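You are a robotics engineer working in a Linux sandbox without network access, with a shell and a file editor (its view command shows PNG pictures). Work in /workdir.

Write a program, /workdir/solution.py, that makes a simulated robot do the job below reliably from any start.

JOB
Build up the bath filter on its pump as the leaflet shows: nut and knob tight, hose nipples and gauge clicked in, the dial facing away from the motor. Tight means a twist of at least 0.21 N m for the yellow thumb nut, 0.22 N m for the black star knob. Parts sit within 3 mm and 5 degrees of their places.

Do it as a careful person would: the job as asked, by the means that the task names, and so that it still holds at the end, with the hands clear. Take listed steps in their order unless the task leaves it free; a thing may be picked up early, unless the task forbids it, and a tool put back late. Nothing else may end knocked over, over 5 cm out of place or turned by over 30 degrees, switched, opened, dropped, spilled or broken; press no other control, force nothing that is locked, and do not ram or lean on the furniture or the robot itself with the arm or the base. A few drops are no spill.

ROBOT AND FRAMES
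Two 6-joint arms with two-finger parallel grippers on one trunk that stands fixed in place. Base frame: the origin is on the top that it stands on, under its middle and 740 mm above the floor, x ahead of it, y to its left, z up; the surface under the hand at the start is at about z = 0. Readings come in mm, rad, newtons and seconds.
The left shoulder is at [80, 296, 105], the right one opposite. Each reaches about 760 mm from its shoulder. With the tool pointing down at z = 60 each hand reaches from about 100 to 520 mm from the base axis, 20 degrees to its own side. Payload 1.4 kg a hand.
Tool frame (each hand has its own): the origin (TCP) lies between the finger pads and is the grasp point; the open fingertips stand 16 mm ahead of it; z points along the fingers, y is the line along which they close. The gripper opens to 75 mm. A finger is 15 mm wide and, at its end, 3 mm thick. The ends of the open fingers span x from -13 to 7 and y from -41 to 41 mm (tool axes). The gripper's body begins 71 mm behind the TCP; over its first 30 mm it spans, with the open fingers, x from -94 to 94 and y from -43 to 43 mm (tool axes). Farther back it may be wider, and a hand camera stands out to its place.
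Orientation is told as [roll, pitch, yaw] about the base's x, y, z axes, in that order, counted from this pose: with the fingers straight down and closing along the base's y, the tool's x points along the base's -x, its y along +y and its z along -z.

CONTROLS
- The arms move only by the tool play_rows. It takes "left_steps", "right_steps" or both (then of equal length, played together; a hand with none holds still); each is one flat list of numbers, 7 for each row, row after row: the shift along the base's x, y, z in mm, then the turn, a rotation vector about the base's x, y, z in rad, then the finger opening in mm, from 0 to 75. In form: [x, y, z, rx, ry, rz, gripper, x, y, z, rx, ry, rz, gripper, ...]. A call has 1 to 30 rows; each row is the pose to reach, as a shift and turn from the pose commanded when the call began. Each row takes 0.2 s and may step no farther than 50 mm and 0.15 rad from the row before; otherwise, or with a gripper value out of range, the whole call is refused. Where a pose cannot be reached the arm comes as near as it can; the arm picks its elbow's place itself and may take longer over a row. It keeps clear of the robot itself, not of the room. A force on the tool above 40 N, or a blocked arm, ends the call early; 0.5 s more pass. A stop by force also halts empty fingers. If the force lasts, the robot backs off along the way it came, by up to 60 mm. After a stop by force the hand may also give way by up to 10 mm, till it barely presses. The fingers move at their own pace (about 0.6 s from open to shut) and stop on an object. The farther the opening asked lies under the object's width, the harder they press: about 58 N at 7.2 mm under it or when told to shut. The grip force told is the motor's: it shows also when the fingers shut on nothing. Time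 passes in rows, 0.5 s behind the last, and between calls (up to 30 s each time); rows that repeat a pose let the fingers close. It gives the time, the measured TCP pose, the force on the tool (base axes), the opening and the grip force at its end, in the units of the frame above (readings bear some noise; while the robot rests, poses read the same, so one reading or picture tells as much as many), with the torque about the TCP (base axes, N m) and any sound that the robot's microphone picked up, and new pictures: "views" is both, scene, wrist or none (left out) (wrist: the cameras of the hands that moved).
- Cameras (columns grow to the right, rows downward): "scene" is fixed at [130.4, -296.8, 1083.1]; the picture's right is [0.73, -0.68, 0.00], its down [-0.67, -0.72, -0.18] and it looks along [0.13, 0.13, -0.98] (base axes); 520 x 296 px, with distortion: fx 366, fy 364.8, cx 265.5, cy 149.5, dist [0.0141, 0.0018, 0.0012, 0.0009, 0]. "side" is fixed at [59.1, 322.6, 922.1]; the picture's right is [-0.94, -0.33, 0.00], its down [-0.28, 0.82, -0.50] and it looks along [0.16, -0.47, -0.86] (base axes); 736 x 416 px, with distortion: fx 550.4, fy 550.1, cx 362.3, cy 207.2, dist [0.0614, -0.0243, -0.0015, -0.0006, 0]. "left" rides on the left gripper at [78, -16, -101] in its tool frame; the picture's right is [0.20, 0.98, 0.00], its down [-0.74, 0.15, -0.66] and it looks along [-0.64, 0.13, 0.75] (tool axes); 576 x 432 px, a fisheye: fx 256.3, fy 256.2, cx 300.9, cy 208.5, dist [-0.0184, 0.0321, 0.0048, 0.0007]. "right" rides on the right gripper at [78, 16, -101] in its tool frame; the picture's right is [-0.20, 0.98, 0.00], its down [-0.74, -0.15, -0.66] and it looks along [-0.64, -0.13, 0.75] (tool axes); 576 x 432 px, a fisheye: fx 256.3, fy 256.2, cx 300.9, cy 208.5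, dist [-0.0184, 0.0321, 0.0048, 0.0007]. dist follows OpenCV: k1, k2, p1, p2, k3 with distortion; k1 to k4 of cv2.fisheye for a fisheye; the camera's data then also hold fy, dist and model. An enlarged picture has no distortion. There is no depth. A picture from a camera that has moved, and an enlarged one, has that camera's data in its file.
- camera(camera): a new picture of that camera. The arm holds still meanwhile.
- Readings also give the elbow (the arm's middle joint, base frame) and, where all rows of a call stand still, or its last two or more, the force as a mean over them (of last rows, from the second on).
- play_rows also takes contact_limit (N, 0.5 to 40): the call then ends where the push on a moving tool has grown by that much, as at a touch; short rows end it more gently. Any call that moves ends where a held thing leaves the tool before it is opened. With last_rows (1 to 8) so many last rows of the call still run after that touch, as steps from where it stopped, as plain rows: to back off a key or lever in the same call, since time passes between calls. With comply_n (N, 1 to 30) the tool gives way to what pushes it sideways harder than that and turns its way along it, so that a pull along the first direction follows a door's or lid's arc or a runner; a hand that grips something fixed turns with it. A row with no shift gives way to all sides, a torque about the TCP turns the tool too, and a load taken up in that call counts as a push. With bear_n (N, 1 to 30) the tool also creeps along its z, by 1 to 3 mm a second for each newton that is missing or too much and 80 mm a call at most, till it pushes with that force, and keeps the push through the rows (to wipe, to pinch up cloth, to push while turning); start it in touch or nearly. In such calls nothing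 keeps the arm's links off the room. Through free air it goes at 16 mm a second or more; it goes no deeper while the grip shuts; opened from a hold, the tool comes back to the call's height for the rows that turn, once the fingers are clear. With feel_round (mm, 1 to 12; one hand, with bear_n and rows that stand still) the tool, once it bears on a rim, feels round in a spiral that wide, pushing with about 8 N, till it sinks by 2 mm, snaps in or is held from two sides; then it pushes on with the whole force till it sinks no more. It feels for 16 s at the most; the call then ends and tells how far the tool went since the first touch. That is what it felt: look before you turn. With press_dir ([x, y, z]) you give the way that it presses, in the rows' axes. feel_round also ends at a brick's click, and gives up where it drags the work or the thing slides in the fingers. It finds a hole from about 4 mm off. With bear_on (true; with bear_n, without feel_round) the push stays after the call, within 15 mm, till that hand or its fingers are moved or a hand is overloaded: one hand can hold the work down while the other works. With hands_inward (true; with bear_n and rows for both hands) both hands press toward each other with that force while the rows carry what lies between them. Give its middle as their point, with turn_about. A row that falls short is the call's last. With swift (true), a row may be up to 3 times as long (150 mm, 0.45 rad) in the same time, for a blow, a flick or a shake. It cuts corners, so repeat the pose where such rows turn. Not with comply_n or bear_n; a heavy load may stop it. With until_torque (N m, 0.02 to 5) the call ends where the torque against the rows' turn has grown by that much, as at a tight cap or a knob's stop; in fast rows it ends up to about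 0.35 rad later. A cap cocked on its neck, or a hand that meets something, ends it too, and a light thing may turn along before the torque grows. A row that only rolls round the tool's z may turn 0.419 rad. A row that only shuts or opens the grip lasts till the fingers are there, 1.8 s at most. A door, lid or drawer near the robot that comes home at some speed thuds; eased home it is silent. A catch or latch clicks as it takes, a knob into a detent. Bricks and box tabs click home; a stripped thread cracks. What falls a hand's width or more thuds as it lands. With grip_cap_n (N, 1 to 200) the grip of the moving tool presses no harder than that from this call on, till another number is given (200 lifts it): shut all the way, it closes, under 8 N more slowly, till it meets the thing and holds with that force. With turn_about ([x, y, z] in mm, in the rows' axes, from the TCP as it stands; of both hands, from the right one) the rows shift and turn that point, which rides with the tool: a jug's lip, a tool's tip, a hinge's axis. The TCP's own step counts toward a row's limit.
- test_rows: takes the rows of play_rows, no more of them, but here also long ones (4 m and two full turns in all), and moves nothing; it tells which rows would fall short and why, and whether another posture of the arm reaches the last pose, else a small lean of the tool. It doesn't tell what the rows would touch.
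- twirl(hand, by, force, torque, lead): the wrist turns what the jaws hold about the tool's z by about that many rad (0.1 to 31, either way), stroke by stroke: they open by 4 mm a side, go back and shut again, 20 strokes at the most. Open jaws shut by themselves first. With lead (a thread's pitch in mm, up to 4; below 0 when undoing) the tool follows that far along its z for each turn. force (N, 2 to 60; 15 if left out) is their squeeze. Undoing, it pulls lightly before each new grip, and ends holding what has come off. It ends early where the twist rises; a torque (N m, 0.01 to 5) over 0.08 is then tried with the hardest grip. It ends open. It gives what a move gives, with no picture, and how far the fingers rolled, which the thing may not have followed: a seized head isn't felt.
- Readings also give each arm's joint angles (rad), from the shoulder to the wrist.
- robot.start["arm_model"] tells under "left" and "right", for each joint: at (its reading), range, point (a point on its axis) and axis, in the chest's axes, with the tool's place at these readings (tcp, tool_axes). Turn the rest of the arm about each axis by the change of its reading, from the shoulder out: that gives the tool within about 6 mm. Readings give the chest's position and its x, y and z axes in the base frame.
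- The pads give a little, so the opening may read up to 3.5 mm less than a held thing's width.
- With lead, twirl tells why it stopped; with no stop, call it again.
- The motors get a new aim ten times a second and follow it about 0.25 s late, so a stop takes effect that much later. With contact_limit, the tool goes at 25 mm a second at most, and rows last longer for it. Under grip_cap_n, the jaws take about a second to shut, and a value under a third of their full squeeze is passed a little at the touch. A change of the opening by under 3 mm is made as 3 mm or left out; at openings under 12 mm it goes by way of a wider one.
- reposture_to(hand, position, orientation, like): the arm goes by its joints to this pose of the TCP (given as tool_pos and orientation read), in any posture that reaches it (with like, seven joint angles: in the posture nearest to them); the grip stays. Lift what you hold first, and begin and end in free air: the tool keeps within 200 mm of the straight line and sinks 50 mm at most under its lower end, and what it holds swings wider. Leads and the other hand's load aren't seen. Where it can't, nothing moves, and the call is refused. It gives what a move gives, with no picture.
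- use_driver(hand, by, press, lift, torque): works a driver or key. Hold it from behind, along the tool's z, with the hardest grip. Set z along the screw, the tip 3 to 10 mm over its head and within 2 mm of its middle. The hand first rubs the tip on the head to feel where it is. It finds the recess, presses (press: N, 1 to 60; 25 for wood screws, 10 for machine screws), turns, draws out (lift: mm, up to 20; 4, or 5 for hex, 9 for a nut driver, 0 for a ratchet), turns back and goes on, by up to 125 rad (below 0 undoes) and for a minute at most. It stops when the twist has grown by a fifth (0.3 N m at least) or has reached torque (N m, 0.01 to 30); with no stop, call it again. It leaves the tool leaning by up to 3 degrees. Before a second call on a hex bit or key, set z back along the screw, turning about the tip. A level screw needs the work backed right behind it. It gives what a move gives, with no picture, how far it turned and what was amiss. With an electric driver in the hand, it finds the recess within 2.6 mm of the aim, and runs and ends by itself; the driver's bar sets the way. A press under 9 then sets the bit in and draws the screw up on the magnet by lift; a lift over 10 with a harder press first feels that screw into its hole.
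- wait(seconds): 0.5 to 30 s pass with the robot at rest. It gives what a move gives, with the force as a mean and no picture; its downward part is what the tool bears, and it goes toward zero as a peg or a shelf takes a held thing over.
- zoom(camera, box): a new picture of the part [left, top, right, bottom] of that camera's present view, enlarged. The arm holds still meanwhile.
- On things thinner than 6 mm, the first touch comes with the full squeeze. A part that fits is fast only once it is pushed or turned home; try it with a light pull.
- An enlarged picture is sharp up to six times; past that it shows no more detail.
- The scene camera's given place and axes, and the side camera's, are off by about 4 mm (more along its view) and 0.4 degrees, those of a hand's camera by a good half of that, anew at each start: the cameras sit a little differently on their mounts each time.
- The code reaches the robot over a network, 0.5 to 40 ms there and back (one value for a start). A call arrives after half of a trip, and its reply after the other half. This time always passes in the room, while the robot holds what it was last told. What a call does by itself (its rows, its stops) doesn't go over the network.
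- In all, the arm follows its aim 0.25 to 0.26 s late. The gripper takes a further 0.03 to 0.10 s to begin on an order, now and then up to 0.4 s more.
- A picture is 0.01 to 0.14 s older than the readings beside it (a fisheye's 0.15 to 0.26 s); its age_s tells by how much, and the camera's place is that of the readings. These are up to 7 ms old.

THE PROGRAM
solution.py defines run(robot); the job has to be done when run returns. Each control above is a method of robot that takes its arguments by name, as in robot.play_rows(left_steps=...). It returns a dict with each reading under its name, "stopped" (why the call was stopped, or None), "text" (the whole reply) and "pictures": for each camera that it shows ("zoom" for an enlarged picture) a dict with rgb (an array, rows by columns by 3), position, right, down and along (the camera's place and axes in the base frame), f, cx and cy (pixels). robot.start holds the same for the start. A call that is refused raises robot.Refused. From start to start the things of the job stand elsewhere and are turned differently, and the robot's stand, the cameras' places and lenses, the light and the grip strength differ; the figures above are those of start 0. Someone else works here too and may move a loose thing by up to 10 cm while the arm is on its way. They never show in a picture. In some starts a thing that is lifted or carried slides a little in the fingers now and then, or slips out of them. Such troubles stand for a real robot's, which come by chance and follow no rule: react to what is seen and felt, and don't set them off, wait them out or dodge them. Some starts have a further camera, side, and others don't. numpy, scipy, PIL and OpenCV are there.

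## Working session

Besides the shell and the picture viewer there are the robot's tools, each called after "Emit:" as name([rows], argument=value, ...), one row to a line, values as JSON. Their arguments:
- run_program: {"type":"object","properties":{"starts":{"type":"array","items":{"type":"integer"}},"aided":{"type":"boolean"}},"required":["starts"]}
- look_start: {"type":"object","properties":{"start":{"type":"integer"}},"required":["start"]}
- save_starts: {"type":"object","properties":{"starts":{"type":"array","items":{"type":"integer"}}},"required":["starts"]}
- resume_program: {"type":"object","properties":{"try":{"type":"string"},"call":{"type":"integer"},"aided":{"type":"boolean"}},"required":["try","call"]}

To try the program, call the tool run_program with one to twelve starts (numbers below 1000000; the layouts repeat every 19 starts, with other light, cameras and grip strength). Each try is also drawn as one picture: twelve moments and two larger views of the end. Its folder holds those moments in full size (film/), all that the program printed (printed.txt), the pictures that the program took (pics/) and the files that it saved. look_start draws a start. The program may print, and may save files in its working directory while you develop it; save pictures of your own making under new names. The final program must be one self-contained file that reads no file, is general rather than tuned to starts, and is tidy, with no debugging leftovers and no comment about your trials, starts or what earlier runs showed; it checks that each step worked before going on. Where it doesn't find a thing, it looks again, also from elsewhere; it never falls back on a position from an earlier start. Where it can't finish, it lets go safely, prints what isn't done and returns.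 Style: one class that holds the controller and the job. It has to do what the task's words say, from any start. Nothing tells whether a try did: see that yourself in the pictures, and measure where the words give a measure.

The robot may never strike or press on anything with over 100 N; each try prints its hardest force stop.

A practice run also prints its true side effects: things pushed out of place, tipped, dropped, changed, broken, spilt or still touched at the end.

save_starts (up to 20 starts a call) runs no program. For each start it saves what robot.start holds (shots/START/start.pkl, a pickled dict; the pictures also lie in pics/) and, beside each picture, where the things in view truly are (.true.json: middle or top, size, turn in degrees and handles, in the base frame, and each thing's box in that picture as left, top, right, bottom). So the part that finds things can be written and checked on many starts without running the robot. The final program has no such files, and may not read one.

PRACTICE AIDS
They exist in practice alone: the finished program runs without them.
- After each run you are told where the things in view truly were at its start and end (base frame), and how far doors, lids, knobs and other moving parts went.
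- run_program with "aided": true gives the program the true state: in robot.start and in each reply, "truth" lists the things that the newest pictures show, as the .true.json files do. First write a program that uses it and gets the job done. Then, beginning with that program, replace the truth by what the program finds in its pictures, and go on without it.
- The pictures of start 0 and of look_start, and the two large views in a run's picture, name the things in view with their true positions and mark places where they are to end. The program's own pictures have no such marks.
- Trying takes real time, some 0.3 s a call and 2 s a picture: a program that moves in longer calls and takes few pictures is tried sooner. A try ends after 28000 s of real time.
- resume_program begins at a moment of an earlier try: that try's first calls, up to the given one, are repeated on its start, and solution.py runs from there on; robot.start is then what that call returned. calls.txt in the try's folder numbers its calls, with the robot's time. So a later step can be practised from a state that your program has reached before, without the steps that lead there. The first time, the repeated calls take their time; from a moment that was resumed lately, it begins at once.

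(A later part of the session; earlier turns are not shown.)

View /workdir/view/m.png

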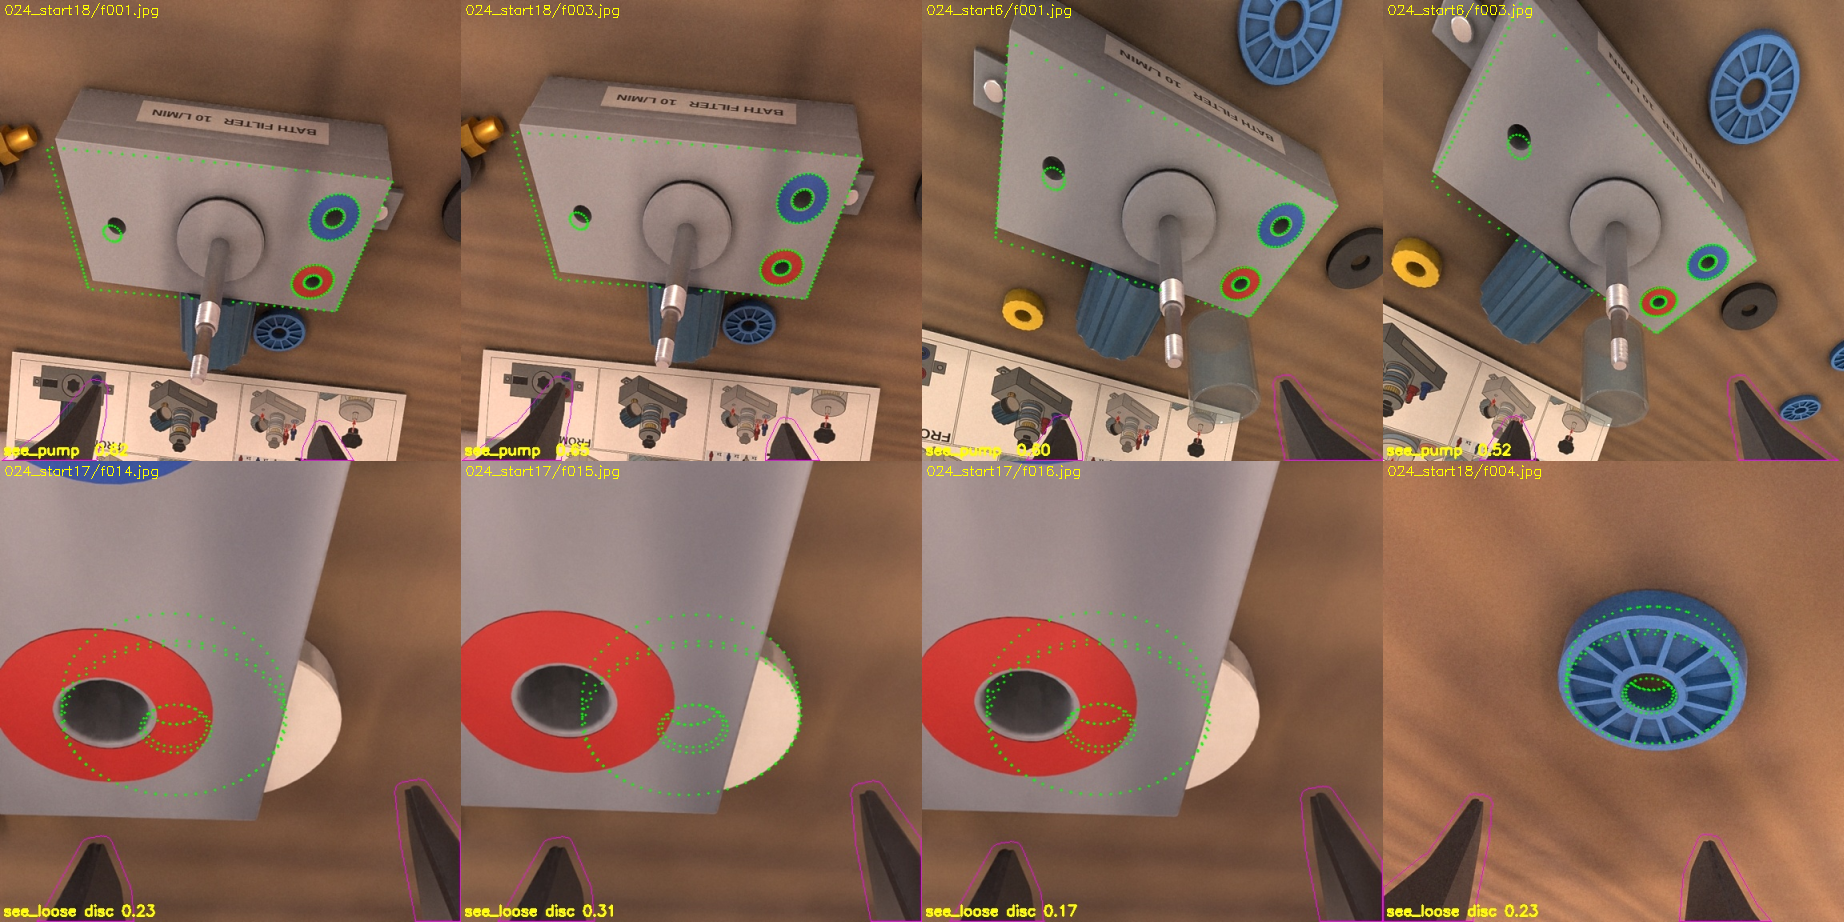

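```bash
cd /workdir; ls; wc -l dev/p*.py; cat dev/p1_math.py dev/p2_vision.py
```

```text
dev
pics
runs
shots
solution.py
start0
tools
view
  178 dev/p1_math.py
  250 dev/p2_vision.py
  150 dev/p3_shapes.py
  136 dev/p4_kinds.py
  138 dev/p4b_find.py
  408 dev/p5_builder.py
  104 dev/p6_plan.py
  164 dev/p7_survey.py
  215 dev/p8_handle.py
   66 dev/p9_job.py
 1809 total
"""Builds up the bath filter on its pump, as the leaflet shows.

Lengths are in mm and angles in rad. A pose is a 4 x 4 matrix in the base frame.
"""
from types import SimpleNamespace

import cv2
import numpy as np
from scipy import ndimage
from scipy.sparse.csgraph import dijkstra
from scipy.spatial.transform import Rotation

DEG = np.pi / 180
UP = np.array([0.0, 0.0, 1.0])
HANDS = ("left", "right")
PLAN_STEP = 1.5


# Poses

def rotation(vector):
    return Rotation.from_rotvec(vector).as_matrix()


def rotvec(matrix):
    return Rotation.from_matrix(matrix).as_rotvec()


def pose(place=(0, 0, 0), axes=np.eye(3)):
    result = np.eye(4)
    result[:3, :3], result[:3, 3] = axes, place
    return result


def flat_pose(x, y, z, yaw):
    return pose((x, y, z), rotation(UP * yaw))


def invert(frame):
    return pose(-frame[:3, :3].T @ frame[:3, 3], frame[:3, :3].T)


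def carry(frame, points):
    return np.asarray(points, float) @ frame[:3, :3].T + frame[:3, 3]


def nudged(frame, step):
    """The frame shifted by step[:3] and turned about its own origin by step[3:]."""
    return pose(frame[:3, 3] + step[:3], rotation(step[3:]) @ frame[:3, :3])


def shifted(frame, shift):
    return pose(frame[:3, 3] + shift, frame[:3, :3])


def swung(frame, about, turn):
    """The frame turned by a rotation vector about a point."""
    spin = rotation(turn)
    return pose(about + spin @ (frame[:3, 3] - about), spin @ frame[:3, :3])


def step_between(start, end):
    return np.r_[end[:3, 3] - start[:3, 3], rotvec(end[:3, :3] @ start[:3, :3].T)]


def size(step):
    return np.linalg.norm(step[:3]) + 40 * np.linalg.norm(step[3:])


def lever(arm):
    """Maps a small step of a body to the step of its point that lies `arm` away."""
    result = np.eye(6)
    result[:3, 3:] = np.cross(np.eye(3), arm).T
    return result


def both(axes):
    return np.kron(np.eye(2), axes)


def unit(vector):
    return vector / (np.linalg.norm(vector, axis=-1, keepdims=True) + 1e-12)


def bearing(vector):
    return np.arctan2(vector[1], vector[0])


def heading(yaw):
    return np.array([np.cos(yaw), np.sin(yaw), 0.0])


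def wrapped(angle, period=2 * np.pi):
    return (angle + period / 2) % period - period / 2


def tool_axes(yaw, lean):
    """Fingers closing level, leaning from straight down toward the heading `yaw`."""
    return rotation(UP * yaw) @ rotation([0, -lean, 0]) @ np.diag([-1.0, 1.0, -1.0])


# The arm: swing, shoulder, elbow, wrist pitch, wrist yaw and roll

SHOULDER = (20.0, 105.0)
UPPER_ARM = 264.0
FOREARM = (245.0, 60.0)
WRIST_LINK = 74.05
WRIST_TO_TCP = np.array([44.07, 0.0, 166.3])
LEVEL_TOOL = np.array([[0.0, 0, 1], [0, 1, 0], [-1, 0, 0]])
JOINT_RANGE = np.array([[-2.58, 2.58], [-1.535, 2.05], [0.04, 3.05], [-1.535, 1.535],
                        [-1.535, 1.535], [-2.055, 2.055]])


def forward(base, joints):
    """The tool's pose, and a point on each joint's axis with that axis, for an arm that stands at `base`."""
    swing, shoulder, elbow, pitch, yaw, roll = joints
    out, side = heading(swing), heading(swing + np.pi / 2)
    slope = shoulder + elbow - np.pi / 2
    points = [0 * UP, SHOULDER[0] * out + SHOULDER[1] * UP]
    points.append(points[1] + UPPER_ARM * (np.sin(shoulder) * out + np.cos(shoulder) * UP))
    points.append(points[2] + FOREARM[0] * (np.cos(slope) * out - np.sin(slope) * UP)
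                  + FOREARM[1] * (np.sin(slope) * out + np.cos(slope) * UP))
    ahead = np.cos(slope + pitch) * out - np.sin(slope + pitch) * UP
    above = np.sin(slope + pitch) * out + np.cos(slope + pitch) * UP
    wrist = points[3] + WRIST_LINK * ahead
    along = np.cos(yaw) * ahead - np.sin(yaw) * side
    across = np.sin(yaw) * ahead + np.cos(yaw) * side
    axes = np.array([np.sin(roll) * across - np.cos(roll) * above,
                     np.cos(roll) * across + np.sin(roll) * above, along]).T
    return (base @ pose(wrist + axes @ WRIST_TO_TCP, axes), carry(base, points + [wrist, wrist]),
            np.array([UP, side, side, side, -above, along]) @ base[:3, :3].T)


def inverse(base, tool):
    """The joint angles for a pose of the tool; None beyond the arm's length."""
    tool = invert(base) @ tool
    wrist = tool[:3, 3] - tool[:3, :3] @ WRIST_TO_TCP
    swing = bearing(wrist)
    out, side = heading(swing), heading(swing + np.pi / 2)
    along = tool[:3, 2]
    dip = np.arctan2(-along[2], along @ out)
    yaw = -np.arcsin(np.clip(along @ side, -1, 1))
    above = np.sin(dip) * out + np.cos(dip) * UP
    roll = np.arctan2(tool[:3, 1] @ above, -tool[:3, 0] @ above)
    reach = wrist @ out - SHOULDER[0] - WRIST_LINK * np.cos(dip)
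    rise = wrist[2] - SHOULDER[1] + WRIST_LINK * np.sin(dip)
    forearm = np.hypot(*FOREARM)
    cosine = (reach ** 2 + rise ** 2 - UPPER_ARM ** 2 - forearm ** 2) / (2 * UPPER_ARM * forearm)
    if abs(cosine) > 0.995:
        return None
    bend = np.arccos(cosine)
    shoulder = np.arctan2(reach, rise) - np.arctan2(forearm * np.sin(bend), UPPER_ARM + forearm * cosine)
    elbow = bend + np.arctan2(FOREARM[1], FOREARM[0])
    return np.array([swing, shoulder, elbow, dip - (shoulder + elbow - np.pi / 2), yaw, roll])


def joint_room(joints):
    """How far the joints stay from their limits; below 0 where the pose is out of reach."""
    if joints is None:
        return -1.0
    return min((joints - JOINT_RANGE[:, 0]).min(), (JOINT_RANGE[:, 1] - joints).min())


def joint_errors(joints):
    """Maps an arm's unknowns (six zero errors, three gives under weight) to joint errors."""
    tool, points, axes = forward(np.eye(4), joints)
    centres = np.array([points[1:3].mean(0), points[2:4].mean(0), points[4], points[4] + 70 * tool[:3, 2]])
    weights = np.array([15.0, 10.0, 8.0, 7.0])
    result = np.c_[np.eye(6), np.zeros((6, 3))]
    for k in range(3):
        arms = np.cross(centres[k:] - points[k + 1], -UP) @ axes[k + 1]
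        result[k + 1, 6 + k] = weights[k:] @ arms / 1000
    return result


def jacobian(base, joints, point):
    _, points, axes = forward(base, joints)
    return np.vstack([np.cross(axes, point - points).T, axes.T])


# Cameras

def camera_pose(picture):
    u, _, vt = np.linalg.svd(np.array([picture["right"], picture["down"], picture["along"]], float).T)
    return pose(picture["position"], u @ vt)


def project(lens, camera, points):
    """Pixels of points in the base frame; points behind the camera land far outside."""
    x, y, z = carry(invert(camera), np.atleast_2d(points)).T
    if lens.get("model") == "fisheye":
        radius = np.hypot(x, y) + 1e-9
        angle = np.arctan2(radius, z)
        gain = angle * np.polyval(np.r_[lens["dist"][::-1], 1], np.minimum(angle, 1.4) ** 2) / radius
        x, y = x * gain, y * gain
    else:
        x, y = np.clip([x, y] / np.maximum(z, 1.0), -8, 8)
        if lens.get("model") == "radial":
            k1, k2, p1, p2, k3 = lens["dist"]
            r2 = np.minimum(x * x + y * y, 1.5)
            gain = 1 + k1 * r2 + k2 * r2 ** 2 + k3 * r2 ** 3
            x, y = (x * gain + 2 * p1 * x * y + p2 * (r2 + 2 * x * x),
                    y * gain + 2 * p2 * x * y + p1 * (r2 + 2 * y * y))
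    return np.c_[lens["f"] * x + lens["cx"], lens.get("fy", lens["f"]) * y + lens["cy"]]


def sample(image, pixels):
    pixels = np.asarray(pixels, np.float32)
    grid = pixels if pixels.ndim == 3 else pixels[None]
    values = cv2.remap(image, grid[..., 0], grid[..., 1], cv2.INTER_LINEAR, borderMode=cv2.BORDER_REPLICATE)
    return values if pixels.ndim == 3 else values[0]


def within(image, pixels, margin=2):
    limit = np.array(image.shape[1::-1]) - 1 - margin
    return ((pixels >= margin) & (pixels <= limit)).all(-1)


def tones(rgb, blur=1.0):
    """Log brightness and two log colour ratios: edges in them hardly depend on the light."""
    r, g, b = np.log(cv2.GaussianBlur(rgb.astype(np.float32), (0, 0), blur) + 20).transpose(2, 0, 1)
    return np.dstack([(r + g + b) / 3, 1.2 * (r - b), 1.2 * (g - (r + b) / 2)])


# Shapes. A piece is a turned profile of (height, radius), with a bore of the same form or with lobes.

def piece(profile, frame=np.eye(4), bore=(), lobes=0, depth=0.0, clear=False):
    return SimpleNamespace(profile=np.array(profile, float), frame=frame, bore=np.array(bore, float),
                           lobes=lobes, depth=depth, clear=clear)


def bevelled(low, high, radius, bevel):
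    return [(low, radius - bevel), (low + abs(bevel), radius), (high - abs(bevel), radius), (high, radius - bevel)]


def ring(centre, radius, count, lobes=0, depth=0.0):
    """Points of a level ring with their tangents."""
    angle = (np.arange(count) + 0.5) * 2 * np.pi / count
    curve = [(radius + depth * np.cos(lobes * a))[:, None] * np.c_[np.cos(a), np.sin(a), 0 * a]
             for a in (angle, angle + 1e-3)]
    return np.c_[curve[0] + centre, unit(curve[1] - curve[0])]


def line(start, end, count):
    start, end = np.array(start, float), np.array(end, float)
    share = (np.arange(count)[:, None] + 0.5) / count
    return np.c_[start + share * (end - start), np.tile(unit(end - start), (count, 1))]


def moved_edges(frame, edges):
    return np.c_[carry(frame, edges[:, :3]), edges[:, 3:] @ frame[:3, :3].T]


def inside(pieces, points):
    result = np.zeros(points.shape[:-1], bool)
    for part in pieces:
        if not part.clear:
            x, y, z = np.moveaxis(carry(invert(part.frame), points), -1, 0)
            wall = np.interp(z, *part.profile.T) + part.depth * np.cos(part.lobes * np.arctan2(y, x))
            radius = np.hypot(x, y)
            hole = np.interp(z, *part.bore.T) + 0.05 if len(part.bore) else -1
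            result |= ((z > part.profile[0, 0] + 0.05) & (z < part.profile[-1, 0] - 0.05)
                       & (radius < wall - 0.05) & (radius > hole))
    return result


def outline(pieces, eye):
    """The edges of a shape that are seen from `eye`, all in the shape's frame."""
    edges = []
    for part in pieces:
        own = []
        seen_from = carry(invert(part.frame), eye)
        for height, radius in part.profile:
            own.append(ring(UP * height, radius, int(16 + 2 * radius), part.lobes, part.depth))
        own += [ring(UP * height, radius, int(16 + 2 * radius)) for height, radius in part.bore]
        for (low, r0), (high, r1) in zip(part.profile[:-1], part.profile[1:]):
            if high - low > 2.5 and not part.lobes:
                taper = (r1 - r0) / (high - low)
                cosine = (r0 + taper * (seen_from[2] - low)) / (np.hypot(*seen_from[:2]) + 1e-9)
                if abs(cosine) < 0.95:
                    for sign in (-1, 1):
                        out = heading(bearing(seen_from) + sign * np.arccos(cosine))
                        own.append(line(r0 * out + low * UP, r1 * out + high * UP, int(2 + (high - low) / 2)))
        edges.append(moved_edges(part.frame, np.vstack(own)))
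    edges = np.vstack(edges)
    sight = unit(eye - edges[:, :3])
    rays = edges[:, None, :3] + sight[:, None] * np.geomspace(0.4, 70, 26)[:, None]
    return edges[~inside(pieces, rays).any(1)]


def hull_points(pieces):
    """Points that span each piece."""
    return [carry(part.frame, np.vstack([ring(UP * height, radius + part.depth, 16)[:, :3]
                                         for height, radius in part.profile])) for part in pieces]


# Fitting a shape to the edges in a picture

def cover(view, solids, margin=1.5):
    """Marks as hidden what the convex solids (points in the base frame) cover in the view."""
    for points in solids:
        depth = carry(invert(view.camera), points)[:, 2]
        if depth.max() < 5:
            continue
        pixels = project(view.lens, view.camera, points[depth >= 5])
        hull = cv2.convexHull(np.round(pixels).astype(np.int32))
        cv2.fillConvexPoly(view.hidden, hull, 1)
        width = 2 * margin * view.lens["f"] / max(np.median(depth), 60)
        cv2.polylines(view.hidden, [hull], True, 1, int(width + 2))


def seen_edges(view, edges_of, frame):
    """A shape's visible edge points: in the base frame, as pixels, and their normals there."""
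    edges = moved_edges(frame, edges_of(carry(invert(frame), view.camera[:3, 3])))
    pixels = project(view.lens, view.camera, edges[:, :3])
    along = unit(project(view.lens, view.camera, edges[:, :3] + 0.05 * edges[:, 3:]) - pixels)
    keep = within(view.hidden, pixels, 4) & (sample(view.hidden, pixels) == 0)
    return edges[keep, :3], pixels[keep], np.c_[along[:, 1], -along[:, 0]][keep]


def nearest_edges(view, pixels, normals, reach):
    """How far along each normal the best edge lies, and how distinct it is (0 to 1)."""
    steps = np.arange(-reach - 2, reach + 2.01, max(0.5, reach / 14))
    along = np.c_[-normals[:, 1], normals[:, 0]]
    scan = pixels[:, None] + steps[:, None] * normals[:, None]
    profile = sum(sample(view.tones, scan + side * along[:, None]) for side in (-2, 0, 2)) / 3
    slope = np.linalg.norm(np.gradient(profile, steps, axis=1), axis=2)
    peak = (slope >= np.roll(slope, 1, 1)) & (slope >= np.roll(slope, -1, 1))
    merit = peak * np.minimum(slope, 0.03 + 0.3 * slope) * np.exp(-0.5 * (steps / (0.7 * reach + 0.5)) ** 2)
    best = merit[:, 1:-1].argmax(1) + 1
    before, top, after = (slope[np.arange(len(best)), best + k] for k in (-1, 0, 1))
    fine = np.clip(0.5 * (before - after) / np.minimum(before - 2 * top + after, -1e-9), -1, 1)
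    return steps[best] + fine * (steps[1] - steps[0]), np.clip(top / view.grain - 1, 0, 2) / 2


def best_shift(view, pixels, normals, reach):
    """The shift in pixels at which most of the edge points fall on edges that run their way."""
    stride = max(1.0, reach / 24)
    if stride not in view.slopes:
        smooth = cv2.GaussianBlur(view.tones, (0, 0), 0.7 * stride)
        dy, dx = np.gradient(smooth, axis=(0, 1))
        view.slopes[stride] = np.dstack([(dx * dx).sum(2), (dx * dy).sum(2), (dy * dy).sum(2)]) * (1 + stride ** 2 / 2)
    span = np.arange(-reach, reach + 0.01, stride)
    shifts = np.stack(np.meshgrid(span, span), -1).reshape(-1, 2)
    pick = np.linspace(0, len(pixels) - 1, min(len(pixels), 140)).astype(int)
    xx, xy, yy = np.moveaxis(sample(view.slopes[stride], shifts[:, None] + pixels[pick]), -1, 0)
    nx, ny = normals[pick].T
    across = xx * nx * nx + 2 * xy * nx * ny + yy * ny * ny
    merit = np.maximum(2 * across - xx - yy, 0)
    merit = (merit / (merit + 0.03 ** 2)).mean(1) * (1 - 0.1 * (shifts ** 2).sum(1) / reach ** 2)
    return shifts[merit.argmax()], merit.max()


def fit(view, edges_of, guess, spread, search=0.0, reach=2.5):
    """Fits a shape's pose to a view, from a guess with a 6 x 6 covariance.

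    It first slides the outline by up to `search` mm and then follows edges within `reach` mm.
    """
    scale = view.lens["f"] / np.linalg.norm(guess[:3, 3] - view.camera[:3, 3])
    prior = np.linalg.inv(spread)
    result = SimpleNamespace(pose=guess, step=np.zeros(6), spread=spread, support=0.0, count=0, surprise=0.0)
    ranges = np.maximum(np.geomspace(reach, 0.4, 6) * scale, 1.5)
    for turn, span in enumerate(np.r_[[2.0] * bool(search), ranges]):
        points, pixels, normals = seen_edges(view, edges_of, result.pose)
        if len(points) < 15:
            result.support = 0.0
            return result
        if search and turn == 0:
            offset = normals @ best_shift(view, pixels, normals, np.ceil(search * scale))[0]
            distinct = np.ones(len(points))
        else:
            offset, distinct = nearest_edges(view, pixels, normals, span)
        target = (pixels * normals).sum(1) + offset
        local = carry(invert(result.pose), points)
        noise = max(0.4, 0.08 * scale) * np.sqrt(max(len(points) / 40, 1))
        for again in range(3):
            points = carry(result.pose, local)
            miss = (project(view.lens, view.camera, points) * normals).sum(1) - target
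            pull = np.stack([(project(view.lens, view.camera, points + 0.01 * axis) * normals).sum(1)
                             - target - miss for axis in np.eye(3)], 1) / 0.01
            slopes = np.c_[pull, np.cross(points - result.pose[:3, 3], pull)]
            width = np.inf if search and turn == 0 else max(span / (2 + again), 0.6)
            weight = distinct / (1 + (miss / width) ** 2) ** 2 / noise ** 2
            if search and turn == 0:
                weight = weight / 25
            information = slopes.T @ (weight[:, None] * slopes) + prior
            result.step = result.step - np.linalg.solve(information, slopes.T @ (weight * miss) + prior @ result.step)
            result.pose = nudged(guess, result.step)
    result.spread = np.linalg.inv(information)
    result.count = len(points)
    result.support = float(np.mean(distinct * (np.abs(miss) < max(0.9, 0.25 * scale))))
    result.surprise = float(np.sqrt(result.step @ prior @ result.step))
    return result


def make_view(picture, camera):
    shades = tones(picture["rgb"])
    grain = np.median(np.linalg.norm(np.diff(shades, axis=1), axis=2))
    return SimpleNamespace(lens=picture, camera=camera, tones=shades, grain=float(np.clip(grain, 0.004, 0.012)),
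                           hidden=np.zeros(shades.shape[:2], np.uint8), slopes={})


def plan_view(shots, low, high):
    """Joins pictures (with their camera poses) from one place into a view straight down on a piece of the bench."""
    eye = shots[0][1][:3, 3]
    camera = pose(eye, np.diag([1.0, -1.0, -1.0]))
    x, y = np.meshgrid(np.arange(low[0], high[0], PLAN_STEP), np.arange(high[1], low[1], -PLAN_STEP))
    rgb, hidden = np.zeros(x.shape + (3,), np.uint8), np.ones(x.shape, np.uint8)
    for picture, place in shots:
        pixels = project(picture, place, np.c_[x.ravel(), y.ravel(), np.zeros(x.size)]).reshape(x.shape + (2,))
        shown = within(picture["rgb"], pixels, 0)
        rgb[shown], hidden[shown] = sample(picture["rgb"], pixels)[shown], 0
    view = make_view({"rgb": rgb, "f": eye[2] / PLAN_STEP, "cx": (eye[0] - low[0]) / PLAN_STEP,
                      "cy": (high[1] - eye[1]) / PLAN_STEP}, camera)
    view.hidden = cv2.dilate(hidden, np.ones((5, 5), np.uint8))
    return view


def unproject(view, pixel, height):
    """The point at that height which a pixel of a plan view shows."""
    lens, eye = view.lens, view.camera[:3, 3]
    return eye + np.array([pixel[0] - lens["cx"], lens["cy"] - pixel[1], -lens["f"]]) * (eye[2] - height) / lens["f"]


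def peaks(score, least, apart, most=40):
    """The pixels at which a score is highest within its surroundings, the best first."""
    rows, columns = np.nonzero((score >= ndimage.maximum_filter(score, 2 * int(apart) + 1)) & (score > least))
    return np.c_[columns, rows][np.argsort(-score[rows, columns])[:most]]
```

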